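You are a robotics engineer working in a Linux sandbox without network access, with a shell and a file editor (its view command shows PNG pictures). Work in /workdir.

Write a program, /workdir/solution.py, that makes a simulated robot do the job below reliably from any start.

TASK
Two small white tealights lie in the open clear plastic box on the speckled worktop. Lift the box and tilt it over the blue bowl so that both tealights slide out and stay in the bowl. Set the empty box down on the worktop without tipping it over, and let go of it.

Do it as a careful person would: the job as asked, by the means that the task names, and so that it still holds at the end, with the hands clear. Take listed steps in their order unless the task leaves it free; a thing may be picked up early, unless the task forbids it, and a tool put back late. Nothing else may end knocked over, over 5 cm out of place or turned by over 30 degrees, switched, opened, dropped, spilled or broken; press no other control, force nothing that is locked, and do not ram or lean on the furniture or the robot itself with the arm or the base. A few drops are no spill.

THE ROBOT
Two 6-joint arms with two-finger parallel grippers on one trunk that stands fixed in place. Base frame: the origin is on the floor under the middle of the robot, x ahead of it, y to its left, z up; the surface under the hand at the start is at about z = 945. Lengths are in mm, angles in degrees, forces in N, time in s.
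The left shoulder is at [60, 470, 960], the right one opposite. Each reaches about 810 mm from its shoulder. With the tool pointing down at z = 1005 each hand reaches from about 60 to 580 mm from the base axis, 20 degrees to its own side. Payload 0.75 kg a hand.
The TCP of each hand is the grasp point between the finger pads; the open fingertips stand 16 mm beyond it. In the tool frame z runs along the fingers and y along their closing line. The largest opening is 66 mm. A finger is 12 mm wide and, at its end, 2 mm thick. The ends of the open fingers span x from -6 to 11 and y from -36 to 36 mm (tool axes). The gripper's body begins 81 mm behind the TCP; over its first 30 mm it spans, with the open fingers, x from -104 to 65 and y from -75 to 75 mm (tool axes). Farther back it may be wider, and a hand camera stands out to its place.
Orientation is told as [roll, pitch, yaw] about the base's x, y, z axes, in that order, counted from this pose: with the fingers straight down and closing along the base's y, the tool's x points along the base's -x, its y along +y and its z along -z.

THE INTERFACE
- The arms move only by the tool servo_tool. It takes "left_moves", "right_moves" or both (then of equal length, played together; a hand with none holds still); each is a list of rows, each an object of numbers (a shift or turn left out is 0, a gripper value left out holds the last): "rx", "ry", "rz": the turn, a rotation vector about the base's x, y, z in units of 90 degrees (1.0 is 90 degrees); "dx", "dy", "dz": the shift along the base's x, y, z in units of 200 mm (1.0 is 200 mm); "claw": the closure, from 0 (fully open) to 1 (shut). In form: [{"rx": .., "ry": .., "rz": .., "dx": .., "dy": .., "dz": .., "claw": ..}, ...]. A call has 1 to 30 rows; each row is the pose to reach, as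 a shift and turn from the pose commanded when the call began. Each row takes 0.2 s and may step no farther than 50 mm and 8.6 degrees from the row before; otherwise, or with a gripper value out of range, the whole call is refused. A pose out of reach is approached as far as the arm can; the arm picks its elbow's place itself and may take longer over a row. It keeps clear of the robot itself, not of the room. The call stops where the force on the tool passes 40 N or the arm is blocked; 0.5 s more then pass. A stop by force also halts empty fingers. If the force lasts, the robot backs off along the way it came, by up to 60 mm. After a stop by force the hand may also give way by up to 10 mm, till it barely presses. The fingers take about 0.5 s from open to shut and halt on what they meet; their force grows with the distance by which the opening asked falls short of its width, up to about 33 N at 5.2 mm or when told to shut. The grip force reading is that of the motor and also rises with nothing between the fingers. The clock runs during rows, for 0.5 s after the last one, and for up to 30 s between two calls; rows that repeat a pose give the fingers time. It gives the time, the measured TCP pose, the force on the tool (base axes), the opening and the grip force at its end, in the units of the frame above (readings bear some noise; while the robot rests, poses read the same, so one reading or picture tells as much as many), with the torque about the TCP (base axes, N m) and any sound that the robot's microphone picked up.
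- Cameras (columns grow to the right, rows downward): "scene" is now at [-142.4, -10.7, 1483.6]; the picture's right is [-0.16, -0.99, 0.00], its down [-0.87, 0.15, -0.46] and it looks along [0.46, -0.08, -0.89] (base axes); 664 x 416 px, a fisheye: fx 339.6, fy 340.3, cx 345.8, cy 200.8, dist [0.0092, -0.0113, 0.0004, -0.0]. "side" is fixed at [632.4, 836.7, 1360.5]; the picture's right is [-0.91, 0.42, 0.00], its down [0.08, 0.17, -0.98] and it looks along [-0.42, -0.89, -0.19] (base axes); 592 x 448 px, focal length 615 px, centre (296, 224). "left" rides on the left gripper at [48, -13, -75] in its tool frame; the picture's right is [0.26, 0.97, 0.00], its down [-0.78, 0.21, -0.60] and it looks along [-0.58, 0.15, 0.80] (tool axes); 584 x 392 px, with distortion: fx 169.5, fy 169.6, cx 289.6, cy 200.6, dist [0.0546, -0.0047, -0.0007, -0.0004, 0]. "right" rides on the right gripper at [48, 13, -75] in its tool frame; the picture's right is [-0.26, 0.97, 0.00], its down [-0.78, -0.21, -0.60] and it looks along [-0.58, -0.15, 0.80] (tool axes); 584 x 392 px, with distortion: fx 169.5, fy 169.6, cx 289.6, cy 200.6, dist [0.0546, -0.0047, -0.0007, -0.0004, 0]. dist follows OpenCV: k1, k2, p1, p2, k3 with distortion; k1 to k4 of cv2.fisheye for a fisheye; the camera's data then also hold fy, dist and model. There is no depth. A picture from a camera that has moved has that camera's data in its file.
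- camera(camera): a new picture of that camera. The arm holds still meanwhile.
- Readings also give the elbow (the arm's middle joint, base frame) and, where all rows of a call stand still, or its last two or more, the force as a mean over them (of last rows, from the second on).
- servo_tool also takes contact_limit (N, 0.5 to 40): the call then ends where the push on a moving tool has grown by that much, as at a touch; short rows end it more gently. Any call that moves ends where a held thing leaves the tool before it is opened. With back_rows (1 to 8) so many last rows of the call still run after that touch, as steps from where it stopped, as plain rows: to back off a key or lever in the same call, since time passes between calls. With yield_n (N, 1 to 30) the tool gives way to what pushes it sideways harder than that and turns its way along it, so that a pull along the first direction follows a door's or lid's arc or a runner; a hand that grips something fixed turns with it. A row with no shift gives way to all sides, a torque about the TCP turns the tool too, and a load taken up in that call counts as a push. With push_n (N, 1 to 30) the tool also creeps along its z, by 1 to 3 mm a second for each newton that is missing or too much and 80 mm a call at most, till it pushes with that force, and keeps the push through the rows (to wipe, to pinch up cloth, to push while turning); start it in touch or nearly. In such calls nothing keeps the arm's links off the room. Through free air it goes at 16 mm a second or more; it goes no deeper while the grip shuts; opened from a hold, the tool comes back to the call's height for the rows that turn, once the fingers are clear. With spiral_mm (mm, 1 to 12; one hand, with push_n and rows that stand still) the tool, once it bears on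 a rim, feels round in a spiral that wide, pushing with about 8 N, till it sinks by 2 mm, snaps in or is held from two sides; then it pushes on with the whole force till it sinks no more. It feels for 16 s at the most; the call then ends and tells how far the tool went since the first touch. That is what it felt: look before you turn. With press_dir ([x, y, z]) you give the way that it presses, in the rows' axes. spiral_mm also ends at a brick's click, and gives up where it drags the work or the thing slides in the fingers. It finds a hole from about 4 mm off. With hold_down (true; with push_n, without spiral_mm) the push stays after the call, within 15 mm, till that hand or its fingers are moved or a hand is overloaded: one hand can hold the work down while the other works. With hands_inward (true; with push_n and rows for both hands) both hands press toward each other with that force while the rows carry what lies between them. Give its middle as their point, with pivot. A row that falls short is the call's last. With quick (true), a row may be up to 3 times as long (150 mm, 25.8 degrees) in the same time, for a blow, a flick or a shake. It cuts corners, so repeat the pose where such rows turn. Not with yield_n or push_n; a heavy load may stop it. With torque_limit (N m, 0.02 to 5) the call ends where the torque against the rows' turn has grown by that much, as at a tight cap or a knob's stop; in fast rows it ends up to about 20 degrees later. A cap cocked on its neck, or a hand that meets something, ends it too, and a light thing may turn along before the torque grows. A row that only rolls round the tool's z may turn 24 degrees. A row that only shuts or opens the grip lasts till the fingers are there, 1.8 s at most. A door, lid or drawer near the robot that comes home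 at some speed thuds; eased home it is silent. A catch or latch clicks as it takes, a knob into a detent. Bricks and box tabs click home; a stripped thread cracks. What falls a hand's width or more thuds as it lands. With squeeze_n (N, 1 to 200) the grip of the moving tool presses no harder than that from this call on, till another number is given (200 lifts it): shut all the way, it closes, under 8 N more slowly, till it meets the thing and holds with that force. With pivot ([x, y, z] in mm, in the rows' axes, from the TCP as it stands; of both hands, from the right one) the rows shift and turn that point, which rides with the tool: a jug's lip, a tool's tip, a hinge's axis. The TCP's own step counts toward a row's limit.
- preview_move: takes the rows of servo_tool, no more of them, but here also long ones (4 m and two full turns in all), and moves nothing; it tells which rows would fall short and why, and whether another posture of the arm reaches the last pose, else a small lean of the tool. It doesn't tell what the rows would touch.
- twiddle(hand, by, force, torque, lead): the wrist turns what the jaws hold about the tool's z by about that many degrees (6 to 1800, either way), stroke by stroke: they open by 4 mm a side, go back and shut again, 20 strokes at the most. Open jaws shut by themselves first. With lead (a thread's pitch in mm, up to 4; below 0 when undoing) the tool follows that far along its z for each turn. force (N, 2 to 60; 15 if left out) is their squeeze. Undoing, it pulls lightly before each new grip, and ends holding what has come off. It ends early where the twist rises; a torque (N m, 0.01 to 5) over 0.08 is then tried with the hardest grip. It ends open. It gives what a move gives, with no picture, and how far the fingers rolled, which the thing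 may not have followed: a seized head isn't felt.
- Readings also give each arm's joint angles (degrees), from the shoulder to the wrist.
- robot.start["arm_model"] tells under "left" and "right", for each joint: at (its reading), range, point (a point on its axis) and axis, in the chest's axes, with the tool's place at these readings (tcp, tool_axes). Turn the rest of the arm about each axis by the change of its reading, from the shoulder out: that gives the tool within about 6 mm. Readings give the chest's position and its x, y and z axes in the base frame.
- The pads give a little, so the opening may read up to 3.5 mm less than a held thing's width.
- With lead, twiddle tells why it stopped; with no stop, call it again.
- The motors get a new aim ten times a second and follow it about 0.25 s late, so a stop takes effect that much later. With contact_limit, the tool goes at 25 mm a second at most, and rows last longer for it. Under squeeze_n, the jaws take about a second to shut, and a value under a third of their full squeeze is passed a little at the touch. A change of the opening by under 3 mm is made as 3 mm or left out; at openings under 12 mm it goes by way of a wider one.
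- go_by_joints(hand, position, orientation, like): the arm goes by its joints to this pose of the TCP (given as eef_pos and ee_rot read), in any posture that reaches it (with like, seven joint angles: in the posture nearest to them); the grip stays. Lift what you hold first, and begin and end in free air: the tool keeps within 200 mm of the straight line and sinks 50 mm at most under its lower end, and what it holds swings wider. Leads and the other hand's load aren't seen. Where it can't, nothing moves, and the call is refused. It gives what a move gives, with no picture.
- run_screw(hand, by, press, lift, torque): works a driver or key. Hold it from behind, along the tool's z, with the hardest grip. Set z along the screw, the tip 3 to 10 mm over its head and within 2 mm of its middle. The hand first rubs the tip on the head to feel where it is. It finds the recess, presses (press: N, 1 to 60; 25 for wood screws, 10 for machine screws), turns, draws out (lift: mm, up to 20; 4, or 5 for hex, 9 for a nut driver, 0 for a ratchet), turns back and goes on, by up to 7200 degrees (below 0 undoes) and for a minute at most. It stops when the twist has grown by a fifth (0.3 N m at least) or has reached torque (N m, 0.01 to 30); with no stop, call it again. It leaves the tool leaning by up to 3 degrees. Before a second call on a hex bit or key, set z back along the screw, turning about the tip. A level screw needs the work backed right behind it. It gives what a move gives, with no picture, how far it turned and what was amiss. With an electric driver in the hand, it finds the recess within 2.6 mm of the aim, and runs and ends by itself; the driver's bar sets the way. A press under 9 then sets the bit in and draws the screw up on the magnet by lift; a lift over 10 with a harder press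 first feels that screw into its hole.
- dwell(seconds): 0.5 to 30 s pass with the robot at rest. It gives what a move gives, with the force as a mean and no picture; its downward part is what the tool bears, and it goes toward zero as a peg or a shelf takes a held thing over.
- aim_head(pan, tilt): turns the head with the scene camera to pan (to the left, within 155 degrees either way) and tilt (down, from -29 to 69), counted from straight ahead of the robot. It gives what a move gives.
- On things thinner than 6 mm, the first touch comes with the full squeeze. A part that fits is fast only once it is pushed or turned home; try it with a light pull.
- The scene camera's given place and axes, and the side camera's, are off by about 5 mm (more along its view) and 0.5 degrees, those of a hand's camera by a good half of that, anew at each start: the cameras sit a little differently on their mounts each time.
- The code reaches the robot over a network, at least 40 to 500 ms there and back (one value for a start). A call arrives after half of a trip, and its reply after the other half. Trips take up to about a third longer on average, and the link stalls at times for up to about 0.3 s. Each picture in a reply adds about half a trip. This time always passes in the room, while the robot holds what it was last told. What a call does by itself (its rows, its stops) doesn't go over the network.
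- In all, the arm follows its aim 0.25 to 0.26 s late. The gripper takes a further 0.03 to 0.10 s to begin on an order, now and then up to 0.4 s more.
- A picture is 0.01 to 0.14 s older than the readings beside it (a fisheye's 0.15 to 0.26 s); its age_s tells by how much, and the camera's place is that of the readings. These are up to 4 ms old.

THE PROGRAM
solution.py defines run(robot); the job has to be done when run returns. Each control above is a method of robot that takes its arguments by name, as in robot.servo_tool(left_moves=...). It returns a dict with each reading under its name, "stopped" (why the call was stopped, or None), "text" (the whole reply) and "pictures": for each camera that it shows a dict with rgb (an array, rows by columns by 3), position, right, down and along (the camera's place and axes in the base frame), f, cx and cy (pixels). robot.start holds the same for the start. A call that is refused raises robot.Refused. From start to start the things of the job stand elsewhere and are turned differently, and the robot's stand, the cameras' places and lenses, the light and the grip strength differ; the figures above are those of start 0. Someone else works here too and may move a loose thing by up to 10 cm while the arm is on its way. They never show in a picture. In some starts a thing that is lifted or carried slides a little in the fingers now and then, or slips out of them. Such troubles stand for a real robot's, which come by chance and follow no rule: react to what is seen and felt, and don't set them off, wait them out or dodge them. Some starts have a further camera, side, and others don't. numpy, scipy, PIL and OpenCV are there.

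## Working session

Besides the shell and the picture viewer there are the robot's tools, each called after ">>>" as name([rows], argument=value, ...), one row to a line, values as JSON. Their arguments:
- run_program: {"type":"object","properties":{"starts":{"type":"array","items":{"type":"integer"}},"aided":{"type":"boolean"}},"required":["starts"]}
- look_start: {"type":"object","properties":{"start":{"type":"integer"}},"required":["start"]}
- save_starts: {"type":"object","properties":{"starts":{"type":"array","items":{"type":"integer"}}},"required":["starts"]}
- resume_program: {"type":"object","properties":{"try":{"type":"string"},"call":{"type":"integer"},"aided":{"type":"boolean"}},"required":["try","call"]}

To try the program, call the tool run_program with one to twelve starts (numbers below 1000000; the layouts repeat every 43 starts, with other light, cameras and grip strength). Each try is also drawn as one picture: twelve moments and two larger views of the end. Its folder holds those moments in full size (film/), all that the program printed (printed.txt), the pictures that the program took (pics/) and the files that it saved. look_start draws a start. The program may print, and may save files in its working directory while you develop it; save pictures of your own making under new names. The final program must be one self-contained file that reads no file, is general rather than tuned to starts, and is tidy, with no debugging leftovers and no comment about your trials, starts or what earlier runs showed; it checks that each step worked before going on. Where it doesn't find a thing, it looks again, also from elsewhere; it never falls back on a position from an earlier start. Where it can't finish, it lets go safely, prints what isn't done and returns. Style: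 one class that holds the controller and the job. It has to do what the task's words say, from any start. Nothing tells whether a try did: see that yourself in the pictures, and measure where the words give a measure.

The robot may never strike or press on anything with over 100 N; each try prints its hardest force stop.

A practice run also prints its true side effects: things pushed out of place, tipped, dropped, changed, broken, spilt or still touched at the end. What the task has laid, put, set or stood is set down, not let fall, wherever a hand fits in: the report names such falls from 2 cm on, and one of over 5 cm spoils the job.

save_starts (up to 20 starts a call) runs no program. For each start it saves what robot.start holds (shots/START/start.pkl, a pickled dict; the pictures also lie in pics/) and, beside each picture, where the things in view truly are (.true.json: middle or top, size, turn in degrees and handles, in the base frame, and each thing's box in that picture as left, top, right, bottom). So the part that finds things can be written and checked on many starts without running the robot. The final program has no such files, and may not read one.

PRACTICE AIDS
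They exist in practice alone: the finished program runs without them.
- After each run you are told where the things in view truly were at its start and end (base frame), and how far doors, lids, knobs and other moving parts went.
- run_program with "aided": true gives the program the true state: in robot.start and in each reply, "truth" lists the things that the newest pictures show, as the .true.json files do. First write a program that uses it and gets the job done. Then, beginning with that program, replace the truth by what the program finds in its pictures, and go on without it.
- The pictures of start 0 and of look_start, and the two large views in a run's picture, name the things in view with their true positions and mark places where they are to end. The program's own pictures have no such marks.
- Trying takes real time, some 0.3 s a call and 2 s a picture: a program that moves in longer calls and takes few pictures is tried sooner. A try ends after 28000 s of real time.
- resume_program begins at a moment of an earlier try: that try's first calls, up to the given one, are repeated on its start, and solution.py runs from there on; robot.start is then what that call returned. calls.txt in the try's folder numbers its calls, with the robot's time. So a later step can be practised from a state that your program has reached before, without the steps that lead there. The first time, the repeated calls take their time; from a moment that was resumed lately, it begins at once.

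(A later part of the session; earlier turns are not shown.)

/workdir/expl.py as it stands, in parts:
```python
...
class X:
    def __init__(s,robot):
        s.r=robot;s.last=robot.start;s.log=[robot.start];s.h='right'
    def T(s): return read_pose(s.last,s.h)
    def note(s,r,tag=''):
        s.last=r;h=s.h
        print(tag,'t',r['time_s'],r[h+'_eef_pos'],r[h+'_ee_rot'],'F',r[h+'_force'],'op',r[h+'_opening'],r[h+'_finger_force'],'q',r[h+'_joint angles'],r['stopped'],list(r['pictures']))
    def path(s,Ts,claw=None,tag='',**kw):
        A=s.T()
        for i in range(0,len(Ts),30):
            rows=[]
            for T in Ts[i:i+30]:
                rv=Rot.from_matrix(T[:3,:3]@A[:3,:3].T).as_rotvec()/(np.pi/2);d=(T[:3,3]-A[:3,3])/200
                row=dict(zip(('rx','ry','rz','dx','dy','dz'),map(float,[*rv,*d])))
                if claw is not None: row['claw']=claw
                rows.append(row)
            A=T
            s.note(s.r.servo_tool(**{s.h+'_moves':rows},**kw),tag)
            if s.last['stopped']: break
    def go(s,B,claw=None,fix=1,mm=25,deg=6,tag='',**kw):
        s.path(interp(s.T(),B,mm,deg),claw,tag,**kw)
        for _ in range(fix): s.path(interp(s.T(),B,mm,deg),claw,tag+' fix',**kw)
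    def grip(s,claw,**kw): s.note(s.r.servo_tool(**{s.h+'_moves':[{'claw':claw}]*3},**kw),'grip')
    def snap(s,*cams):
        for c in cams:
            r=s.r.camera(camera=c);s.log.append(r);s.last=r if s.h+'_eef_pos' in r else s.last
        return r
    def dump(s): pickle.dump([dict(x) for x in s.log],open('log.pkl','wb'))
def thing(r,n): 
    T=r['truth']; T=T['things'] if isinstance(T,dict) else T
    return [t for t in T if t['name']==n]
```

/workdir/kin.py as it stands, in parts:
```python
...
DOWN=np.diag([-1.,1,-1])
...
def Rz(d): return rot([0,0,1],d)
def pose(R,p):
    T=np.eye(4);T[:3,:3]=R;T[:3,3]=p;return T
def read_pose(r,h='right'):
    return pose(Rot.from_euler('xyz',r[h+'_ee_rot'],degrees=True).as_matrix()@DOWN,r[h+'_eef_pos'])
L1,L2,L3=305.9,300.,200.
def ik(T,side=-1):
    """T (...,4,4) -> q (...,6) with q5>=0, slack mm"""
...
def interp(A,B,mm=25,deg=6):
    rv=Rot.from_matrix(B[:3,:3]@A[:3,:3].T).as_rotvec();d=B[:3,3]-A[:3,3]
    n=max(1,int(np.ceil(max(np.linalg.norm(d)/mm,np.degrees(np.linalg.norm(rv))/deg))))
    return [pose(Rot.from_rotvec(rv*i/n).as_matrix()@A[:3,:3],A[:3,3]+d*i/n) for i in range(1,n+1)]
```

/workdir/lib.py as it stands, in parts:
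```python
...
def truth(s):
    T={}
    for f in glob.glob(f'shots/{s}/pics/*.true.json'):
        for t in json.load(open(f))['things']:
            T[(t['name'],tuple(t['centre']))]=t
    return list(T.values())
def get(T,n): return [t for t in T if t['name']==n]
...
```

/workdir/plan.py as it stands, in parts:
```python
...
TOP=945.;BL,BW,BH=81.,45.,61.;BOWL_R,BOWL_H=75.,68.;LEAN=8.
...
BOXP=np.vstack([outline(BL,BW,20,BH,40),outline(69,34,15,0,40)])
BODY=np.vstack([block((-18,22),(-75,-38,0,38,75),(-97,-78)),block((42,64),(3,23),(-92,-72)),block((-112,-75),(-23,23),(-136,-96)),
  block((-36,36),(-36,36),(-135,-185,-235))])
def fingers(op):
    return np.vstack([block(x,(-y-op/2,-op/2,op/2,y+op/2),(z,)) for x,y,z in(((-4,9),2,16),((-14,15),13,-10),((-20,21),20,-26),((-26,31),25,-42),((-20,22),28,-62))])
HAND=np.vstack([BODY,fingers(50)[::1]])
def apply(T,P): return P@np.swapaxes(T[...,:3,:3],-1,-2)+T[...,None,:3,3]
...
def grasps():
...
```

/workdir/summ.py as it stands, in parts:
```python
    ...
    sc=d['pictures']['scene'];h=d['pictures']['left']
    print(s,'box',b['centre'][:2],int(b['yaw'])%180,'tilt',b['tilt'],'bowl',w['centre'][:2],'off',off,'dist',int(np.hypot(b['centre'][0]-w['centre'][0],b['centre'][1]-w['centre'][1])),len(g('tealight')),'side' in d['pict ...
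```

```bash
cd /workdir; cat > t3.py <<'E'
from lib import *
from plan import *
Gs=[g for g in grasps() if min(g['cb'],g['cf'])>7 and g['t']<=50]
H=np.array([g['H'] for g in Gs])
for s in range(43):
    T=truth(s);b=get(T,'food box')[0];w=get(T,'cereal bowl')[0]
    B=pose(Rz(b['yaw']),[*b['centre'][:2],945])
    G=B@H
    P=apply(G,HAND);cl=np.hypot(np.maximum(np.linalg.norm(P[...,:2]-w['centre'][:2],axis=-1)-75,0),np.maximum(P[...,2]-1013,0)).min(1)
    o=f"{s} {b['centre'][:2]} {int(b['yaw'])%180}"
    for side in(-1,1):
        q,sl=ik(G,side);q2,sl2=ik(pose(np.eye(3),[0,0,40])@G,side)
        sl=np.minimum(sl,sl2);sl[cl<12]=-999
        for par in(1,0):
            m=np.array([g['k']%2==par for g in Gs]);i=np.argmax(np.where(m,sl,-9999))
            o+=f"  {'L' if side>0 else 'R'}{'long' if par else 'short'} {sl[i]:4.0f} t{Gs[i]['t']}"
    print(o)
E
python3 t3.py
```

```text
0 [375.0, 2.0] 163  Rlong   80 t50  Rshort   96 t30  Llong  155 t50  Lshort  117 t30
1 [405.0, 37.0] 146  Rlong    2 t35  Rshort   30 t30  Llong  178 t50  Lshort  108 t30
2 [558.0, 40.0] 171  Rlong   -7 t50  Rshort  -18 t30  Llong   78 t50  Lshort   30 t30
3 [490.0, 27.0] 0  Rlong   -0 t35  Rshort   21 t25  Llong   97 t50  Lshort   71 t30
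4 [436.0, 34.0] 171  Rlong   53 t50  Rshort   53 t30  Llong  143 t50  Lshort  107 t30
5 [477.0, -10.0] 108  Rlong   62 t50  Rshort  -16 t5  Llong  103 t50  Lshort   42 t30
6 [471.0, 36.0] 46  Rlong   82 t50  Rshort    3 t30  Llong   19 t35  Lshort   48 t30
7 [369.0, 0.0] 2  Rlong  129 t50  Rshort  117 t30  Llong  121 t50  Lshort  115 t30
8 [533.0, 37.0] 49  Rlong   41 t50  Rshort  -40 t30  Llong  -22 t35  Lshort    7 t30
9 [501.0, -44.0] 17  Rlong   94 t40  Rshort   66 t30  Llong   -1 t50  Lshort    6 t30
10 [497.0, 14.0] 4  Rlong   68 t50  Rshort   40 t30  Llong   76 t50  Lshort   57 t30
11 [372.0, 19.0] 90  Rlong  148 t50  Rshort  100 t30  Llong  174 t50  Lshort  128 t30
12 [463.0, 38.0] 120  Rlong   18 t50  Rshort  -42 t10  Llong  143 t50  Lshort   70 t30
13 [504.0, 25.0] 86  Rlong   65 t50  Rshort   27 t30  Llong   81 t50  Lshort   60 t30
14 [397.0, 14.0] 178  Rlong  100 t50  Rshort   92 t30  Llong  132 t50  Lshort  114 t30
15 [431.0, 13.0] 156  Rlong   34 t50  Rshort   55 t30  Llong  144 t50  Lshort   88 t30
16 [445.0, 42.0] 171  Rlong   43 t50  Rshort   43 t30  Llong  145 t50  Lshort  107 t30
17 [442.0, 26.0] 151  Rlong    5 t50  Rshort   33 t30  Llong  149 t50  Lshort   84 t30
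18 [463.0, -16.0] 134  Rlong   13 t35  Rshort   43 t30  Llong  101 t50  Lshort   20 t30
19 [426.0, 17.0] 159  Rlong   41 t50  Rshort   58 t30  Llong  148 t50  Lshort   96 t30
20 [431.0, 65.0] 175  Rlong   37 t50  Rshort   35 t30  Llong  163 t50  Lshort  130 t30
21 [478.0, 19.0] 134  Rlong  -17 t50  Rshort   -8 t30  Llong  112 t50  Lshort   30 t30
22 [482.0, 6.0] 3  Rlong   81 t50  Rshort   54 t30  Llong   79 t50  Lshort   61 t30
23 [357.0, -30.0] 60  Rlong  190 t50  Rshort  108 t30  Llong   99 t50  Lshort   96 t30
24 [573.0, 2.0] 122  Rlong  -60 t35  Rshort  -68 t30  Llong   49 t50  Lshort  -20 t30
25 [448.0, 35.0] 168  Rlong   40 t50  Rshort   44 t30  Llong  142 t50  Lshort   99 t30
26 [478.0, -14.0] 103  Rlong   45 t25  Rshort  -49 t30  Llong   98 t50  Lshort   43 t30
27 [578.0, 29.0] 120  Rlong  -66 t50  Rshort  -44 t30  Llong   62 t50  Lshort   -2 t30
28 [485.0, 7.0] 26  Rlong   49 t50  Rshort   32 t25  Llong   25 t50  Lshort   42 t30
29 [447.0, -1.0] 138  Rlong   10 t35  Rshort   29 t30  Llong  124 t50  Lshort   46 t30
30 [374.0, -46.0] 157  Rlong  106 t50  Rshort  126 t30  Llong  123 t50  Lshort   80 t30
31 [567.0, 37.0] 97  Rlong  -11 t50  Rshort  -97 t5  Llong   57 t50  Lshort   26 t30
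32 [529.0, 2.0] 77  Rlong   71 t50  Rshort   23 t30  Llong   32 t50  Lshort   26 t30
33 [447.0, 39.0] 39  Rlong   99 t50  Rshort   28 t30  Llong   36 t35  Lshort   65 t30
34 [540.0, -66.0] 98  Rlong   64 t50  Rshort   58 t30  Llong   19 t50  Lshort  -25 t30
35 [458.0, -27.0] 3  Rlong  118 t50  Rshort   90 t30  Llong   64 t50  Lshort   51 t30
36 [450.0, 30.0] 101  Rlong   61 t45  Rshort  -69 t15  Llong  143 t50  Lshort   91 t30
37 [435.0, 15.0] 5  Rlong   99 t50  Rshort   74 t30  Llong  104 t50  Lshort   93 t30
38 [551.0, 24.0] 50  Rlong   41 t50  Rshort  -38 t30  Llong  -41 t35  Lshort  -12 t30
39 [554.0, -58.0] 1  Rlong    2 t50  Rshort   35 t25  Llong   -4 t50  Lshort  -25 t30
40 [365.0, -15.0] 121  Rlong  103 t40  Rshort   35 t30  Llong  150 t50  Lshort   67 t30
41 [459.0, 34.0] 134  Rlong  -11 t50  Rshort   16 t30  Llong  134 t50  Lshort   52 t30
42 [479.0, 18.0] 23  Rlong   57 t40  Rshort   31 t25  Llong   45 t50  Lshort   57 t30
```

```bash
cd /workdir
cat > plan2.py <<'E'
from plan import *
import cv2
from scipy.spatial import ConvexHull
GS=[g for g in grasps() if min(g['cb'],g['cf'])>9 and g['t']<=50 and g['t']%10==0 or (g['t']==45 and g['s']==-12)]
def shift(v): return pose(np.eye(3),v)
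def short(x,lim,scale): return (np.maximum(lim-x,0)/scale)**2
class World:
    def __init__(s,B,bowl):
        s.bowl=np.array(bowl[:2],float);s.B=B
        a=np.linspace(0,2*np.pi,12,endpoint=False)
        P=np.vstack([s.bowl+(BOWL_R+5)*np.c_[np.cos(a),np.sin(a)],apply(B,BOXP)[:,:2],[[60,-470],[60,470],[400,470]]])
        s.eq=ConvexHull(P).equations
    def beyond(s,P): return np.minimum((P[...,:2]@s.eq[:,:2].T+s.eq[:,2]).max(-1),P[...,0]-400).max(-1)
    def bowlgap(s,P):
        r=np.linalg.norm(P[...,:2]-s.bowl,axis=-1);h=P[...,2]-TOP-BOWL_H
        return np.hypot(np.maximum(r-BOWL_R,0),np.maximum(h,0)).min(-1)
    def hand(s,G,side,op=None):
        P=apply(G,HANDC if op is None else HAND);q,sl=ik(G,side)
        c=short(s.bowlgap(P),30,8)+short(apply(G,BODY)[...,2].min(-1)-TOP,45,10)+short(-s.beyond(P),0,20)
        c+=short(sl,30,8)+short(q[...,4],25,5)+short(-q[...,4],-110,4)+short(-np.abs(q[...,3]),-150,7)+short(-np.abs(q[...,5]),-150,7)+short(-q[...,1],-60,4)
        return c+1e3*(sl<6),q
HANDC=np.vstack([BODY,fingers(4)])
TH=np.arange(0,136,15.);PSI=np.arange(-180,180,10.)
def pour_pose(bowl,end,th,psi):
    th,psi=np.broadcast_arrays(np.asarray(th,float),psi)
    R=Rot.from_euler('ZYZ',np.stack([psi,th,0*th+(0 if end>0 else 180)],-1).reshape(-1,3),degrees=True).as_matrix().reshape(th.shape+(3,3))
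    T=np.zeros(th.shape+(4,4));T[...,:3,:3]=R;T[...,3,3]=1
    lip=R@np.array([end*BL,0,BH]);a=np.interp(th,[0,45,90],[30,25,-15])
    T[...,0,3]=bowl[0]+a*np.cos(np.radians(psi))-lip[...,0];T[...,1,3]=bowl[1]+a*np.sin(np.radians(psi))-lip[...,1]
    T[...,2,3]=TOP+BOWL_H+np.interp(th,[0,90],[30,22])-(R[...,2,:]@BOXP.T).min(-1)
    return T
def wrap(a): return (a+180)%360-180
def yaw_of(T): return np.degrees(np.arctan2(T[...,1,0],T[...,0,0]))
def level(xyz,yaw):
    yaw=np.asarray(yaw,float);T=np.zeros(yaw.shape+(4,4));c,s=np.cos(np.radians(yaw)),np.sin(np.radians(yaw))
    T[...,0,0]=c;T[...,0,1]=-s;T[...,1,0]=s;T[...,1,1]=c;T[...,2,2]=T[...,3,3]=1;T[...,:3,3]=xyz;return T
def raised(B,H,side,h):
    L=shift([0,0,h])@B;G=L@H;W=G[:3,3]-L3*G[:3,2]-[60,470*side,960]
    back=max(0,35-ik(G,side)[1])*1.1
    return shift([*(-back*W[:2]/np.linalg.norm(W[:2])),0])@L
def move_cost(qa,qb):
    d=np.abs(qa-qb);return (d**2).sum(-1)/60**2+1e3*(d.max(-1)>60)
def plan_pour(W,L,H):
    best=(np.inf,)
    for end in(1,-1):
        T=pour_pose(W.bowl,end,TH[:,None],PSI[None])
        c,q=W.hand(T@H,-1);c+=short(-W.beyond(apply(T,BOXP)),0,20)
        f=np.linspace(0,1,7)[:,None]
        C=level(L[:3,3]+f[...,None]*(T[0,:,:3,3]-L[:3,3]),yaw_of(L)+f*wrap(yaw_of(T[0])-yaw_of(L)))
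        cc,qc=W.hand(C@H,-1);cc+=short(-W.beyond(apply(C,BOXP)),0,20)
        acc=.5*cc.sum(0)+move_cost(qc[1:],qc[:-1]).sum(0);back=[]
        turn=np.abs(wrap(PSI[:,None]-PSI))
        for i in range(1,len(TH)):
            e=acc[None]+move_cost(q[i][:,None],q[i-1][None])+(turn/(30 if TH[i]<=90 else 15))**2*.3+1e3*(turn>30)
            back.append(e.argmin(1));acc=e.min(1)+.5*c[i]
        j=[acc.argmin()]
        for b in back[::-1]: j.append(b[j[-1]])
        if acc.min()<best[0]: best=(acc.min(),end,np.degrees(np.unwrap(np.radians(PSI[j[::-1]]))),C[:,j[-1]])
    return best
def grasp_cost(W,B,g,side):
    G=B@g['H'];L=raised(B,g['H'],side,98)
    Ts=np.array([G,shift([0,0,25])@G,(B+L)/2@g['H'],L@g['H']])
    c,q=W.hand(Ts,side,1)
    return 2*c[0]+c[1:].sum()*.5+short(min(g['cb'],g['cf']),22,8)+(g['s']/40)**2+short(W.bowlgap(apply((B+L)/2,BOXP)),12,5),L
def plan(B,bowl,n=12):
    W=World(B,bowl);out=[]
    cs=sorted(((*grasp_cost(W,B,g,-1),i) for i,g in enumerate(GS)),key=lambda x:x[0])
    for c,L,i in cs[:n]:
        if out and c>min(o[0] for o in out): break
        p=plan_pour(W,L,GS[i]['H']);out.append((c+p[0],c,GS[i],L)+p[1:])
    return W,min(out,key=lambda o:o[0])
def true_gap(P,off):
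    P=P-[off[0],off[1],0];g=[]
    for x,y,r,h in((603,-10,33,1000),(628,-100,36,1070),(704,60,35,1200),(722,-40,35,1200),(735,-135,40,1200),(750,-215,30,1120)):
        g.append(np.hypot(np.maximum(np.hypot(P[...,0]-x,P[...,1]-y)-r,0),np.maximum(P[...,2]-h,0)).min())
    for lo,hi in(((440,-545,900),(760,-295,1035)),((500,-545,900),(760,-295,1120)),((520,-545,900),(760,-320,1290)),((445,-440,1060),(560,-400,1200))):
        g.append(np.linalg.norm(np.maximum(np.maximum(np.array(lo)-P,P-hi),0),axis=-1).min())
    return min(g)
E
cat > t4.py <<'E'
from lib import *
from plan2 import *
import time
def offset(s):
    for k in(s,s+43):
        if not os.path.exists(f'shots/{k}'): continue
        T=truth(k)
        for n,ref in(('back large ring knob',(290,145)),('front large ring knob',(290,490)),('jug mixer',(594,-420)),('mixer dial',(429,-480)),('jug mixer plug',(370,-678)),('oven mode dial',(284,472))):
            if get(T,n): return np.array(get(T,n)[0]['centre'][:2])-ref
if __name__=='__main__':
  print(len(GS))
  for s in range(43):
    T=truth(s);b=get(T,'food box')[0];w=get(T,'cereal bowl')[0];off=offset(s)
    B=pose(Rz(b['yaw']),[*b['centre'][:2],945]);t=time.time()
    W,(c,cg,g,L,end,psi,C)=plan(B,w['centre'])
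    Ts=np.concatenate([C,pour_pose(W.bowl,end,TH,psi)]);G=Ts@g['H'];q,sl=ik(G)
    print(s,off.astype(int),f"c {c:.0f} cg {cg:.0f} {'long' if g['k']%2 else 'short'} t{g['t']} s{g['s']} psi {psi[0]:.0f} {psi[5]:.0f} {psi[-1]:.0f} slack {ik(B@g['H'])[1]:.0f} {sl.min():.0f} q5 {q[:,4].min():.0f} bowl {W.bowlgap(apply(B@g['H'],HAND)):.0f} {W.bowlgap(apply(G,HANDC)).min():.0f} z {apply(G,HANDC)[...,2].min()-945:.0f} true {true_gap(apply(B@g['H'],HAND),off):.0f} {true_gap(apply(G,HANDC),off):.0f} {true_gap(apply(Ts,BOXP),off):.0f} {time.time()-t:.1f}s")
E
python3 t4.py
```

```text
162
0 [0 0] c 4 cg 1 long t40 s0 psi -60 -70 -100 slack 88 46 q5 56 bowl 26 50 z 33 true 185 68 94 0.6s
1 [50  0] c 19 cg 2 short t30 s6 psi -60 -80 -100 slack 40 33 q5 31 bowl 125 46 z 48 true 250 53 91 0.2s
2 [100   0] c 2536 cg 2531 long t50 s-12 psi -50 -100 -120 slack 5 33 q5 27 bowl 55 59 z 61 true 116 136 91 0.1s
3 [50  0] c 25 cg 8 short t20 s0 psi -50 -90 -100 slack 23 31 q5 21 bowl 21 45 z 41 true 156 53 107 0.1s
4 [50  0] c 14 cg 1 long t40 s0 psi -40 -100 -120 slack 52 8 q5 28 bowl 90 50 z 33 true 175 36 39 0.4s
5 [100 -50] c 11 cg 3 long t40 s12 psi 40 100 120 slack 59 34 q5 45 bowl 33 42 z 24 true 156 122 60 0.4s
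6 [100   0] c 219 cg 6 long t30 s0 psi 150 130 120 slack 20 17 q5 69 bowl 29 0 z -81 true 134 33 8 0.4s
7 [  0 -50] c 8 cg 0 long t30 s0 psi -60 -90 -110 slack 107 60 q5 36 bowl 48 29 z 13 true 187 51 85 0.3s
8 [150   0] c 24 cg 5 long t40 s-12 psi 40 130 130 slack 23 9 q5 46 bowl 56 58 z 41 true 199 131 84 0.2s
9 [100 -50] c 10 cg 1 long t40 s0 psi 30 110 120 slack 38 25 q5 47 bowl 90 50 z 33 true 162 96 36 0.4s
10 [100 -50] c 60 cg 2 short t30 s6 psi -50 -100 -120 slack 52 18 q5 21 bowl 150 46 z 48 true 188 19 31 0.3s
11 [0 0] c 11 cg 0 long t30 s-12 psi 50 120 130 slack 110 33 q5 58 bowl 86 37 z 21 true 184 59 6 0.3s
12 [50  0] c 22 cg 5 long t40 s0 psi 50 130 130 slack 23 10 q5 46 bowl 27 50 z 33 true 109 61 14 0.3s
13 [150   0] c 228 cg 3 long t40 s12 psi -110 -190 -160 slack 39 9 q5 31 bowl 89 0 z -74 true 198 83 27 0.4s
14 [50  0] c 6 cg 2 long t50 s-12 psi -50 -80 -110 slack 114 39 q5 34 bowl 26 59 z 61 true 221 110 106 0.4s
15 [50  0] c 22 cg 1 long t30 s12 psi -40 -110 -120 slack 36 11 q5 23 bowl 71 21 z 4 true 172 17 47 0.4s
16 [50  0] c 6 cg 2 long t40 s-12 psi -50 -80 -110 slack 45 34 q5 31 bowl 26 58 z 41 true 179 111 124 0.3s
17 [50  0] c 18 cg 10 long t40 s0 psi -50 -100 -120 slack 17 16 q5 29 bowl 85 50 z 33 true 173 46 62 0.2s
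18 [100 -50] c 18 cg 5 long t30 s0 psi 50 110 130 slack 24 32 q5 58 bowl 23 29 z 13 true 159 144 81 0.4s
19 [50  0] c 13 cg 1 long t40 s0 psi -40 -100 -120 slack 48 10 q5 26 bowl 81 50 z 33 true 186 41 55 0.4s
20 [50  0] c 6 cg 1 long t40 s0 psi -60 -90 -110 slack 34 34 q5 38 bowl 66 50 z 33 true 181 77 95 0.3s
21 [100   0] c 50 cg 27 short t30 s6 psi 30 130 120 slack 22 8 q5 64 bowl 6 46 z 48 true 110 42 17 0.1s
22 [50  0] c 31 cg 9 long t20 s-24 psi -30 -110 -120 slack 37 8 q5 26 bowl 13 22 z 14 true 120 34 58 0.4s
23 [  0 -50] c 8 cg 0 long t30 s0 psi -40 -80 -110 slack 120 72 q5 54 bowl 33 29 z 13 true 135 66 87 0.3s
24 [150   0] c 2652 cg 2633 short t30 s6 psi 30 120 120 slack -20 8 q5 66 bowl 10 46 z 48 true 86 68 25 0.1s
25 [0 0] c 6 cg 1 long t40 s0 psi -50 -100 -110 slack 41 29 q5 36 bowl 31 50 z 33 true 115 41 65 0.4s
26 [50  0] c 17 cg 5 long t20 s-36 psi 40 120 140 slack 53 33 q5 72 bowl 21 30 z 23 true 120 94 24 0.4s
27 [150   0] c 3206 cg 3198 short t30 s6 psi 30 90 90 slack -36 31 q5 65 bowl 91 46 z 48 true 84 116 63 0.1s
28 [100   0] c 11 cg 2 long t45 s-12 psi 40 120 130 slack 47 18 q5 39 bowl 67 59 z 52 true 190 113 52 0.4s
29 [0 0] c 29 cg 2 short t30 s6 psi -60 -90 -100 slack 40 33 q5 18 bowl 91 46 z 48 true 150 0 38 0.4s
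30 [  0 -50] c 9 cg 0 long t30 s0 psi -70 -110 -120 slack 112 43 q5 27 bowl 77 29 z 13 true 190 29 51 0.4s
31 [150   0] c 914 cg 542 long t50 s-12 psi -140 -170 -160 slack 6 24 q5 21 bowl 10 0 z -91 true 121 96 73 0.1s
32 [150   0] c 25 cg 7 short t30 s6 psi 30 120 120 slack 36 8 q5 74 bowl 18 46 z 48 true 186 68 25 0.4s
33 [50  0] c 6 cg 1 long t40 s0 psi -60 -90 -120 slack 72 35 q5 27 bowl 35 50 z 33 true 120 97 73 0.4s
34 [  50 -100] c 8 cg 1 long t40 s0 psi 30 100 120 slack 60 34 q5 45 bowl 39 50 z 33 true 65 77 24 0.3s
35 [50  0] c 11 cg 2 long t50 s-12 psi 30 120 130 slack 41 19 q5 36 bowl 103 59 z 61 true 160 66 24 0.4s
36 [0 0] c 11 cg 3 long t40 s12 psi 50 110 130 slack 60 34 q5 45 bowl 27 42 z 24 true 94 89 42 0.4s
37 [50  0] c 9 cg 1 long t40 s0 psi -40 -100 -120 slack 88 17 q5 27 bowl 32 50 z 33 true 169 51 71 0.4s
38 [150   0] c 322 cg 5 long t40 s-12 psi -110 -120 -90 slack 23 8 q5 31 bowl 85 0 z -91 true 180 6 35 0.2s
39 [100   0] c 26 cg 14 long t50 s-12 psi 40 130 130 slack 14 12 q5 30 bowl 48 59 z 61 true 115 87 24 0.2s
40 [0 0] c 20 cg 0 long t20 s0 psi -70 -90 -110 slack 37 32 q5 40 bowl 97 6 z -3 true 201 44 68 0.3s
41 [50  0] c 24 cg 17 short t30 s6 psi 50 100 110 slack 26 32 q5 62 bowl 40 46 z 48 true 76 120 50 0.1s
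42 [50  0] c 7 cg 2 long t50 s-12 psi 50 110 140 slack 48 35 q5 31 bowl 53 59 z 61 true 147 142 78 0.3s
```

```bash
cd /workdir; python3 - <<'E'
s=open('expl.py').read()
s=s.replace("s.h='right'\n","s.h='right';s.cmd=pose(DOWN,[300,-470,1160]);s.tr=[];s.quiet=False\n",1)
s=s.replace("            A=T\n","            s.cmd=pose(T[:3,:3]@A[:3,:3].T@s.cmd[:3,:3],s.cmd[:3,3]+T[:3,3]-A[:3,3]);A=T\n")
s=s.replace("            if s.last['stopped']: break","            s.tr.append((tag,s.cmd,T,{k:v for k,v in s.last.items() if k not in('pictures','text')}))\n            if s.last['stopped']: print(s.last['text']);break")
s=s.replace("        print(tag,","        if not s.quiet: print(tag,")
s=s.replace("open('log.pkl','wb'))","open('log.pkl','wb'));pickle.dump(s.tr,open('tr.pkl','wb'))")
open('expl.py','w').write(s)
E
cat > solution.py <<'E'
import sys; sys.path.insert(0,'/workdir')
from expl import *
from plan2 import *
def run(robot):
    x=X(robot);x.quiet=True
    robot.aim_head(pan=-8,tilt=42)
    r=x.snap('scene')
    def look(r):
        b=thing(r,'food box')[0];w=thing(r,'cereal bowl')[0]
        return pose(Rz(b['yaw']),[*b['centre'][:2],945]),w['centre']
    B,bowl=look(r)
    x.go(pose(DOWN,[280,-350,1180]),fix=0)
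    for it in range(3):
        W,(c,cg,g,L,end,psi,C)=plan(B,bowl);H=g['H']
        print('plan',g['k'],g['t'],g['s'],psi)
        x.go(L@H,claw=0.25)
        r=x.snap('scene');B2,bowl2=look(r)
        if np.abs(B2-B).max()<3 and np.abs(np.array(bowl)-bowl2).max()<3: break
        print('MOVED',B[:2,3],B2[:2,3],bowl,bowl2);B,bowl=B2,bowl2
    def rep(tag,cams=('scene',)):
        r=x.snap(*cams);x.log[-1]['T']=x.T();x.log[-1]['H']=H
        E=x.T()@np.linalg.inv(H);b=thing(r,'food box');w=thing(r,'cereal bowl')
        print(tag,'op',x.last['right_opening'],'exp',np.round(E@[0,0,30.5,1])[:3],round(np.degrees(np.arccos(E[2,2]))),round(yaw_of(E)),'true',[(t['centre'],t['tilt'],t['yaw']) for t in b],'tl',[(np.round(np.array(t['centre'])-[*bowl[:2],945]).astype(int).tolist(),t['tilt']) for t in thing(r,'tealight')],'' if w and w[0]['centre']==bowl else w, x.last.get('sound',''))
    x.go(shift([0,0,45])@B@H);x.go(B@H,fix=2);rep('at')
    x.grip(1);rep('shut')
    x.go(shift([0,0,25])@B@H);x.go(L@H);rep('up',('right','scene'))
    for T in C[1:]: x.go(T@H,fix=0)
    Ts=pour_pose(W.bowl,end,TH,psi)
    for th,T in zip(TH,Ts):
        x.go(T@H,fix=1,deg=4);rep(f'th{th}',('right','scene') if th in(0,135) else ('scene',))
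    for T in Ts[::-1][1:]: x.go(T@H,fix=0)
    for T in C[::-1]: x.go(T@H,fix=0)
    rep('back',('right','scene'))
    x.quiet=False
    x.go(shift([0,0,25])@B@H)
    x.go(shift([0,0,-10])@B@H,fix=0,contact_limit=8);rep('down')
    x.grip(0.25);x.go(shift([0,0,70])@B@H,fix=0);rep('end')
    x.dump()
E
```

```text
(no output)
```

>>> run_program(starts=[16,1], aided=true)

```text
start 16: the program ran to its end; ended at 76 s after 83 calls; force stops 0; side effects: none; picture: runs/006_start16/film.png
truly, at the start (base frame, mm): food box middle [445.0, 42.0, 975.0], turned -9.0 degrees; cereal bowl middle [410.0, -143.0, 979.0], turned -4.0 degrees; tealight middle [415.0, 47.0, 957.0], turned -99.0 degrees; tealight middle [475.0, 37.0, 957.0], turned -99.0 degrees; jug mixer plug middle [420.0, -678.0, 1100.0], turned -180.0 degrees; mixer dial middle [479.0, -480.0, 989.0], turned to 0.0 degrees (shut 0.0, open 90.0); front large ring knob middle [340.0, 490.0, 872.0], turned to 0.0 degrees (shut 0.0, open 150.0); jug mixer cord middle [473.0, -634.0, 972.0]; front small ring knob middle [340.0, 375.0, 872.0], turned to 0.0 degrees (shut 0.0, open 150.0); mixer jug middle [618.0, -420.0, 1129.0], turned -90.0 degrees; back small ring knob middle [340.0, 260.0, 872.0], turned to 0.0 degrees (shut 0.0, open 150.0); mixer lid middle [670.0, -420.0, 1260.0], turned -90.0 degrees; jug mixer middle [644.0, -420.0, 1101.0], turned -90.0 degrees; oven mode dial middle [334.0, 472.0, 755.0], turned to 0.0 degrees (shut 0.0, open 270.0); back large ring knob middle [340.0, 145.0, 872.0], turned to 0.0 degrees (shut 0.0, open 150.0)
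truly, at the end (base frame, mm): food box middle [445.0, 34.0, 975.0], turned -9.0 degrees; cereal bowl middle [410.0, -143.0, 979.0], turned -4.0 degrees; tealight middle [421.0, -118.0, 968.0], turned 27.0 degrees; tealight middle [412.0, -154.0, 972.0], turned 129.0 degrees; salt pot lid middle [653.0, -10.0, 994.0], turned -162.0 degrees; salt pot middle [653.0, -10.0, 970.0], turned -162.0 degrees; back large ring knob middle [340.0, 145.0, 872.0], turned to 0.0 degrees (shut 0.0, open 150.0); bicarbonate lid middle [678.0, -100.0, 1061.0], turned -162.0 degrees; bicarbonate tub middle [678.0, -100.0, 1004.0], turned -162.0 degrees; front large ring knob middle [340.0, 490.0, 872.0], turned to 0.0 degrees (shut 0.0, open 150.0); garlic bulb middle [712.0, -25.0, 973.0], turned -90.0 degrees; front small ring knob middle [340.0, 375.0, 872.0], turned to 0.0 degrees (shut 0.0, open 150.0); wine vinegar bottle middle [754.0, 60.0, 1071.0], turned -159.0 degrees; back small ring knob middle [340.0, 260.0, 872.0], turned to 0.0 degrees (shut 0.0, open 150.0); walnut oil bottle middle [772.0, -40.0, 1075.0], turned -134.0 degrees; oven temperature dial middle [334.0, 133.0, 755.0], turned to 0.0 degrees (shut 0.0, open 260.0)
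truly, parts that move: mixer dial turns from 0 (shut) to 90 (open) degrees: 0 at the start, 0 to 0 on the way, 0 at the end; front large ring knob turns from 0 (shut) to 150 (open) degrees: 0 at the start, 0 to 0 on the way, 0 at the end; front small ring knob turns from 0 (shut) to 150 (open) degrees: 0 at the start, 0 to 0 on the way, 0 at the end; back small ring knob turns from 0 (shut) to 150 (open) degrees: 0 at the start, 0 to 0 on the way, 0 at the end; oven mode dial turns from 0 (shut) to 270 (open) degrees: 0 at the start, 0 to 0 on the way, 0 at the end; back large ring knob turns from 0 (shut) to 150 (open) degrees: 0 at the start, 0 to 0 on the way, 0 at the end; oven temperature dial turns from 0 (shut) to 260 (open) degrees: 0 at the start, 0 to 0 on the way, 0 at the end; top corner unit drawer slides from 0 (shut) to 475 (open) mm: 0 at the start, 0 to 0 on the way, 0 at the end
136.0, 1126.0], 109, 90.0)] tl [([11, 25, 23], 22), ([0, -9, 27], 90)]  
th120.0 op 2.4 exp [ 410. -143. 1121.] 120 69 true [([410.0, -158.0, 1124.0], 124, 75.0)] tl [([11, 25, 23], 22), ([2, -11, 27], 90)]  
th135.0 op 2.4 exp [ 403. -164. 1113.] 135 70 true [([406.0, -182.0, 1116.0], 140, 73.0)] tl [([11, 25, 23], 22), ([2, -11, 27], 90)]  
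back op 2.4 exp [ 431.   14. 1074.] 0 -9 true [([431.0, 7.0, 1081.0], 5, -11.0)] tl [([11, 25, 23], 22), ([2, -11, 27], 90)]  
 t 71.1 [426.5, 3.1, 1015.5] [9.6, -39.2, -15.5] F [-12.0, -23.0, -5.9] op 2.4 32.9 q [63.4, 37.7, 0.0, 51.0, -36.9, 74.6, 80.1] None []
 fix t 71.9 [427.3, 5.6, 1016.7] [10.4, -39.4, -15.7] F [-11.7, -23.8, -6.4] op 2.4 32.7 q [63.4, 37.7, 0.0, 50.8, -36.9, 73.9, 80.2] None []
 t 73.2 [428.0, 7.0, 1013.7] [10.9, -39.5, -15.9] F [-8.4, -18.3, -8.3] op 2.4 32.8 q [63.4, 37.8, 0.0, 51.3, -37.1, 73.1, 80.7] stopped in row 1 (right hand): the force on the tool changed by as much as was asked; the commanded pose now lies on the row's line, as far along as the tool got []
time_s: 73.2
left_eef_pos: [299.9, 470.1, 1158.5]
left_ee_rot: [-0.2, 0.6, -0.1]
left_force: [0.3, -0.1, 0.4]
left_wrist_torque: [0.03, 0.03, -0.01]
left_opening: 65.9
left_finger_force: 0.1
left_joint angles: [-0.1, -19.2, 0.0, 90.7, 0.2, 109.1, -0.2]
left_elbow: [17.2, 470.1, 1263.0]
right_eef_pos: [428.0, 7.0, 1013.7]
right_ee_rot: [10.9, -39.5, -15.9]
right_force: [-8.4, -18.3, -8.3]
right_wrist_torque: [0.29, -0.09, 0.18]
right_opening: 2.4
right_finger_force: 32.8
right_joint angles: [63.4, 37.8, 0.0, 51.3, -37.1, 73.1, 80.7]
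right_elbow: [164.0, -263.1, 1160.0]
right joints allow a turn about the tool's z of: [90.0, -250.0]
chest position: [-0.1, 0.2, 960.1]
chest axes: [[1.0, 0.0, 0.0], [0.0, 1.0, 0.0], [0.0, 0.0, 1.0]]
head pan, tilt: [-8.0, 42.0]
stopped in row 1 (right hand): the force on the tool changed by as much as was asked; the commanded pose now lies on the row's line, as far along as the tool got
down op 2.4 exp [446.  44. 997.] 0 -9 true [([446.0, 35.0, 1005.0], 5, -12.0)] tl [([11, 25, 23], 22), ([2, -11, 27], 90)]  
grip t 74.8 [428.5, 6.7, 1020.7] [11.1, -39.7, -16.2] F [-7.4, -16.8, -4.8] op 49.1 0.1 q [63.4, 37.8, 0.0, 50.1, -37.2, 74.0, 80.2] None []
 t 76.0 [427.8, 7.3, 1061.9] [10.7, -39.5, -15.7] F [0.3, -0.3, 2.5] op 49.1 0.1 q [63.4, 39.6, 0.0, 38.7, -35.7, 81.8, 74.1] None []
end op 49.1 exp [ 446.   44. 1046.] 0 -9 true [([445.0, 34.0, 975.0], 0, -9.0)] tl [([11, 25, 23], 22), ([2, -11, 27], 90)]

start 1: the program ran to its end; ended at 70 s after 83 calls; force stops 0; side effects: none; picture: runs/006_start1/film.png
truly, at the start (base frame, mm): food box middle [405.0, 37.0, 975.0], turned 146.0 degrees; cereal bowl middle [418.0, -186.0, 979.0], turned -167.0 degrees; tealight middle [430.0, 20.0, 957.0], turned 56.0 degrees; tealight middle [380.0, 54.0, 957.0], turned 56.0 degrees; jug mixer plug middle [420.0, -678.0, 1100.0], turned -180.0 degrees; mixer dial middle [479.0, -480.0, 989.0], turned to 0.0 degrees (shut 0.0, open 90.0); front large ring knob middle [340.0, 490.0, 872.0], turned to 0.0 degrees (shut 0.0, open 150.0); jug mixer cord middle [473.0, -634.0, 972.0]; front small ring knob middle [340.0, 375.0, 872.0], turned to 0.0 degrees (shut 0.0, open 150.0); mixer jug middle [618.0, -420.0, 1129.0], turned -90.0 degrees; back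 small ring knob middle [340.0, 260.0, 872.0], turned to 0.0 degrees (shut 0.0, open 150.0); mixer lid middle [670.0, -420.0, 1260.0], turned -90.0 degrees; jug mixer middle [644.0, -420.0, 1101.0], turned -90.0 degrees; oven mode dial middle [334.0, 472.0, 755.0], turned to 0.0 degrees (shut 0.0, open 270.0); back large ring knob middle [340.0, 145.0, 872.0], turned to 0.0 degrees (shut 0.0, open 150.0)
truly, at the end (base frame, mm): food box middle [404.0, 33.0, 975.0], turned 144.0 degrees; cereal bowl middle [418.0, -186.0, 979.0], turned -167.0 degrees; tealight middle [390.0, -191.0, 968.0], turned -26.0 degrees; tealight middle [428.0, -185.0, 961.0], turned -126.0 degrees; back large ring knob middle [340.0, 145.0, 872.0], turned to 0.0 degrees (shut 0.0, open 150.0); back small ring knob middle [340.0, 260.0, 872.0], turned to 0.0 degrees (shut 0.0, open 150.0); front large ring knob middle [340.0, 490.0, 872.0], turned to 0.0 degrees (shut 0.0, open 150.0); front small ring knob middle [340.0, 375.0, 872.0], turned to 0.0 degrees (shut 0.0, open 150.0); oven temperature dial middle [334.0, 133.0, 755.0], turned to 0.0 degrees (shut 0.0, open 260.0); salt pot lid middle [653.0, -10.0, 994.0], turned -162.0 degrees; salt pot middle [653.0, -10.0, 970.0], turned -162.0 degrees; bicarbonate lid middle [678.0, -100.0, 1061.0], turned -162.0 degrees; bicarbonate tub middle [678.0, -100.0, 1004.0], turned -162.0 degrees; garlic bulb middle [712.0, -25.0, 973.0], turned -90.0 degrees; oven mode dial middle [334.0, 472.0, 755.0], turned to 0.0 degrees (shut 0.0, open 270.0); wine vinegar bottle middle [754.0, 60.0, 1071.0], turned -159.0 degrees
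truly, parts that move: mixer dial turns from 0 (shut) to 90 (open) degrees: 0 at the start, 0 to 0 on the way, 0 at the end; front large ring knob turns from 0 (shut) to 150 (open) degrees: 0 at the start, 0 to 0 on the way, 0 at the end; front small ring knob turns from 0 (shut) to 150 (open) degrees: 0 at the start, 0 to 0 on the way, 0 at the end; back small ring knob turns from 0 (shut) to 150 (open) degrees: 0 at the start, 0 to 0 on the way, 0 at the end; oven mode dial turns from 0 (shut) to 270 (open) degrees: 0 at the start, 0 to 0 on the way, 0 at the end; back large ring knob turns from 0 (shut) to 150 (open) degrees: 0 at the start, 0 to 0 on the way, 0 at the end; oven temperature dial turns from 0 (shut) to 260 (open) degrees: 0 at the start, 0 to 0 on the way, 0 at the end; top corner unit drawer slides from 0 (shut) to 475 (open) mm: 0 at the start, 0 to 0 on the way, 0 at the end
 tl [([6, 47, 132], 116), ([-17, 40, 161], 119)]  
th120.0 op 3.2 exp [ 417. -185. 1123.] 120 -100 true [([410.0, -187.0, 1122.0], 122, -90.0)] tl [([-28, -5, 23], 156), ([10, 1, 16], 0)]  
th135.0 op 3.2 exp [ 417. -208. 1109.] 135 -100 true [([410.0, -209.0, 1108.0], 136, -92.0)] tl [([-28, -5, 23], 156), ([10, 1, 16], 0)]  
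back op 2.9 exp [ 390.   -0. 1074.] 0 146 true [([386.0, -5.0, 1078.0], 3, 141.0)] tl [([-28, -5, 23], 156), ([10, 1, 16], 0)]  
 t 65.6 [344.3, 81.4, 1013.9] [-9.1, -29.2, 60.8] F [-9.6, -25.1, -7.9] op 2.9 30.0 q [66.5, 36.8, 0.0, 49.2, -13.0, 66.4, 10.3] None []
 fix t 66.4 [346.1, 84.4, 1016.5] [-9.6, -29.7, 60.9] F [-9.6, -25.1, -8.1] op 2.9 30.0 q [66.6, 37.6, 0.0, 47.4, -13.4, 66.9, 10.4] None []
 t 67.5 [346.5, 85.0, 1015.9] [-9.4, -29.9, 60.5] F [-9.2, -24.2, -10.0] op 2.9 29.8 q [66.7, 37.6, 0.0, 47.6, -13.6, 66.6, 10.9] stopped in row 1 (right hand): the force on the tool changed by as much as was asked; the commanded pose now lies on the row's line, as far along as the tool got []
time_s: 67.5
left_eef_pos: [300.2, 470.6, 1158.2]
left_ee_rot: [0.1, 0.4, -0.1]
left_force: [0.1, 0.0, -0.8]
left_wrist_torque: [-0.03, 0.01, -0.02]
left_opening: 66.1
left_finger_force: 0.0
left_joint angles: [-0.1, -19.3, 0.0, 90.8, -0.1, 108.9, -0.2]
left_elbow: [17.0, 470.0, 1263.0]
right_eef_pos: [346.5, 85.0, 1015.9]
right_ee_rot: [-9.4, -29.9, 60.5]
right_force: [-9.2, -24.2, -10.0]
right_wrist_torque: [0.34, -0.15, 0.07]
right_opening: 2.9
right_finger_force: 29.8
right_joint angles: [66.7, 37.6, 0.0, 47.6, -13.6, 66.6, 10.9]
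right_elbow: [151.1, -259.1, 1161.1]
right joints allow a turn about the tool's z of: [160.0, -180.0]
chest position: [0.0, -0.1, 960.1]
chest axes: [[1.0, 0.0, 0.0], [0.0, 1.0, 0.0], [0.0, 0.0, 1.0]]
head pan, tilt: [-8.1, 42.1]
stopped in row 1 (right hand): the force on the tool changed by as much as was asked; the commanded pose now lies on the row's line, as far along as the tool got
down op 2.9 exp [ 405.   38. 1000.] 0 146 true [([402.0, 33.0, 1003.0], 3, 141.0)] tl [([-28, -5, 23], 156), ([10, 1, 16], 0)]  
grip t 69.2 [346.1, 85.4, 1021.7] [-9.5, -29.9, 60.8] F [-11.5, -26.9, -8.8] op 49.9 0.1 q [66.7, 37.7, 0.0, 46.4, -13.4, 67.6, 10.3] None []
 t 70.2 [346.9, 85.2, 1061.0] [-9.7, -30.0, 60.9] F [-12.6, -29.1, -13.0] op 49.9 0.2 q [66.7, 40.7, 0.0, 33.3, -12.9, 77.4, 8.0] None []
end op 49.9 exp [ 406.   38. 1045.] 1 146 true [([404.0, 33.0, 975.0], 0, 144.0)] tl [([-28, -5, 23], 156), ([10, 1, 16], 0)]
```

```bash
cd /workdir; for s in 16 1; do grep -E '^(plan|at|shut|up|th|MOVED)' runs/006_start$s/printed.txt | tr -d ' ' | sed 's/\.0//g'; done; cat > t5.py <<'E'
from lib import *
from plan2 import *
import sys
np.set_printoptions(precision=1,suppress=True,linewidth=200)
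import matplotlib
E
python3 -c "import matplotlib" ; cat > t5.py <<'E'
from lib import *
from plan2 import *
import sys
np.set_printoptions(precision=1,suppress=True,linewidth=200)
tr=pickle.load(open(sys.argv[1]+'/tr.pkl','rb'))
prev=None
for tag,cmd,T,r in tr[:26]:
    M=read_pose(r);q=ik(M)[0];qc=ik(cmd)[0]
    if prev is not None: print('dq',q-prev,'lag',qc-q,'err',M[:3,3]-T[:3,3])
    prev=q
E
python3 t5.py runs/006_start16
```

```text
plan340-12[-50.-50.-50.-60.-70.-80.-90.-100.-110.-110.]
atop50exp[445.41.970.]1-9true[([445,42,975],0,-9)]tl[([5,190,12],0),([65,180,12],0)]
shutop2.7exp[446.41.971.]0-9true[([445,32,975],0,-12)]tl[([5,183,13],0),([64,171,13],0)]
upop2.4exp[432.14.1074.]0-9true[([430,7,1078],1,-12)]tl[([-10,158,115],1),([49,146,114],1)]
th0op2.4exp[376.-105.1083.]1-50true[([375,-109,1093],4,-53)]tl[([-52,61,132],4),([-16,13,128],4)]
th15op2.4exp[375.-96.1081.]15-50true[([375,-101,1094],19,-54)]tl[([-54,71,142],19),([-20,25,123],19)]
th30op2.4exp[372.-98.1102.]30-50true[([375,-105,1115],34,-54)]tl[([-29,42,147],34),([-12,16,126],34)]
th45op2.4exp[385.-96.1111.]45-60true[([388,-105,1123],49,-65)]tl[([-18,45,157],49),([-8,22,129],49)]
th60op2.4exp[391.-90.1112.]60-71true[([395,-103,1124],64,-79)]tl[([-12,52,159],64),([-10,35,125],64)]
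th75op2.4exp[401.-93.1111.]75-80true[([405,-107,1120],78,-98)]tl[([7,52,157],79),([-3,43,122],79)]
th90op2.4exp[410.-98.1117.]90-8true[([412,-113,1123],93,139)]tl[([17,44,163],98),([6,49,127],98)]
th105op2.4exp[415.-121.1123.]10579true[([416,-136,1126],109,90)]tl[([11,25,23],22),([0,-9,27],90)]
th120op2.4exp[410.-143.1121.]12069true[([410,-158,1124],124,75)]tl[([11,25,23],22),([2,-11,27],90)]
th135op2.4exp[403.-164.1113.]13570true[([406,-182,1116],140,73)]tl[([11,25,23],22),([2,-11,27],90)]
plan0306[-60.-60.-60.-60.-70.-80.-90.-100.-100.-100.]
atop49.9exp[403.36.969.]1146true[([405,37,975],0,146)]tl[([12,206,12],0),([-38,239,12],0)]
shutop3.2exp[403.36.972.]1146true[([399,31,977],1,140)]tl[([0,189,13],1),([-43,230,14],1)]
upop3.2exp[3.890e+02-100e+00179e+03]0146true[([385,-6,1082],3,140)]tl[([-14,153,118],3),([-56,194,120],3)]
th0op3.2exp[392.-143.1073.]0120true[([386,-146,1077],3,114)]tl[([-27,7,113],3),([-47,63,115],3)]
th15op3.2exp[391.-136.1088.]15120true[([386,-140,1092],16,113)]tl[([-30,19,120],16),([-49,72,137],16)]
th30op3.2exp[388.-135.1106.]31120true[([384,-140,1109],32,113)]tl[([-24,14,122],32),([-44,40,141],32)]
th45op3.2exp[391.-139.1108.]45120true[([387,-144,1111],47,111)]tl[([-27,20,117],47),([-43,40,144],47)]
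th60op3.2exp[398.-134.1116.]61110true[([394,-139,1118],62,98)]tl[([-28,38,120],62),([-40,52,152],62)]
th75op3.2exp[409.-135.1111.]7599true[([403,-138,1112],76,76)]tl[([-22,52,114],77),([-32,59,149],77)]
th90op3.2exp[418.-140.1118.]90-100true[([411,-143,1119],91,-17)]tl[([-3,59,122],101),([-24,56,153],104)]
th105op3.2exp[422.-164.1121.]105-100true[([415,-166,1122],106,-82)]tl[([6,47,132],116),([-17,40,161],119)]
th120op3.2exp[417.-185.1123.]120-100true[([410,-187,1122],122,-90)]tl[([-28,-5,23],156),([10,1,16],0)]
th135op3.2exp[417.-208.1109.]135-100true[([410,-209,1108],136,-92)]tl[([-28,-5,23],156),([10,1,16],0)]
dq [ 35.1  47.8 -34.3 -36.  -31.4  47.2] lag [ 0.2  0.1 -1.4 -0.2 -0.   0.3] err [ 1.3 -0.3 -7.3]
dq [ 0.2  0.3 -0.8 -0.2 -0.1 -0.1] lag [ 0.2 -1.  -0.6 -0.1 -0.3  0.3] err [ 1.3  2.8 -5.2]
dq [ 0.1  6.  -1.9 -0.7 -3.7  3.1] lag [-0.1 -0.6 -0.3  0.2 -0.9  0.3] err [-2.  -1.8  4.8]
dq [-0.   0.3  0.   0.2 -0.8  0. ] lag [-0.3 -0.3 -0.7  0.4 -0.4 -0. ] err [-1.4  1.3  1.5]
dq [-0.2  0.4  7.8 -1.  -6.4  5. ] lag [-0.2 -0.7  0.4 -0.1 -0.6  0.3] err [0.5 2.1 1.4]
dq [-0.1  0.1  0.7 -0.2 -0.4  0.2] lag [-0.1 -1.1  0.5 -0.3 -0.3  0.2] err [ 0.7  0.8 -3.3]
dq [ 0.  -0.1  0.4 -0.3  0.1 -0. ] lag [-0.  -1.3  0.  -0.2 -0.2  0.3] err [ 0.6 -1.2 -4.7]
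dq [ 0.1 -0.4 -4.2  1.3  3.7 -3.3] lag [-0.2 -0.9 -1.6  0.1  0.5 -0.4] err [-1.4 -1.  -5.2]
dq [ 0.   0.  -1.9  0.1  1.  -0.5] lag [-0.2 -0.8 -0.6 -0.2 -0.3  0.3] err [-0.5  0.4  5.7]
dq [ 0.  -4.9 -0.3  0.6  5.8 -4.4] lag [-0.2 -2.9 -1.3  0.   0.4 -0.1] err [  2.9   6.1 -23.1]
dq [ 0.  -1.3 -2.   0.   1.7 -0.5] lag [-0.3 -3.6 -0.   0.2 -0.6 -0. ] err [1.  1.7 0.4]
dq [ 1.1 -3.4  4.4 -2.2  2.2  7. ] lag [-0.1 -3.3  0.8 -0.2 -0.2  0.6] err [1.2 1.5 8.5]
dq [ 1.1 -1.7  3.6 -1.6  4.6  7.2] lag [-0.1 -2.9  0.5 -0.3 -0.3  0.6] err [-1.  -1.7  3.4]
dq [ 0.9 -0.5  1.3 -1.1  4.5  6.2] lag [-0.2 -3.1  0.8 -0.2 -0.5  0.7] err [-0.2  0.5  1.3]
dq [ 0.5 -1.6  2.7 -0.4  3.9  6.4] lag [-0.2 -2.6 -0.1  0.  -0.2  0.3] err [-0.5 -1.8  0.6]
dq [ 0.2 -0.2  0.2  0.4  4.6  5.1] lag [-0.1 -2.8  0.2  0.  -0.3  0.6] err [0.8 0.2 0.6]
dq [ 0.2 -1.8  2.6  0.6  3.2  6.4] lag [-0.1 -2.  -0.9  0.1  0.6  0.2] err [ 0.2 -1.6  1.7]
dq [-0.  -0.  -0.6  0.6  1.1 -0.2] lag [-0.2 -1.2 -1.4 -0.1  0.2  0.1] err [-2.7 -3.   3.8]
dq [-0.1 -0.1 -1.   0.1  0.  -0.1] lag [-0.2 -0.4 -0.7 -0.3 -0.2 -0.1] err [-1.5 -1.7  8.7]
dq [-4.5 -0.3 -4.9 12.5 -0.5 -2.9] lag [-0.4 -1.6 -0.5  0.4 -0.2  0.2] err [ 2.   2.9 -7. ]
dq [-0.3 -0.  -0.2  0.8  0.  -0.1] lag [-0.2 -2.8  0.   0.3 -0.5  0.3] err [ 2.1  2.8 -7.3]
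dq [-6.4 -3.7 -1.1 14.5 -1.2 -1.2] lag [-0.5 -2.5 -0.8  0.6 -0.6 -0.1] err [-0.6 -1.6 -1.9]
dq [-0.2 -0.1 -0.5  0.5 -0.3 -0.7] lag [-0.3 -2.6 -0.4  0.2 -0.8 -0.2] err [0.  0.2 0.9]
dq [-6.8 -0.6 -1.6 13.4 -2.4  7.7] lag [-0.2 -2.4  0.   0.3 -0.7  0.4] err [ 1.9 -0.6  3. ]
dq [ 0.   0.   0.3  0.3 -0.3  0.2] lag [-0.2 -2.4  0.2  0.5 -0.4  0.2] err [1.3 0.7 1.3]Traceback (most recent call last):
  File "<string>", line 1, in <module>
    import matplotlib
ModuleNotFoundError: No module named 'matplotlib'
```

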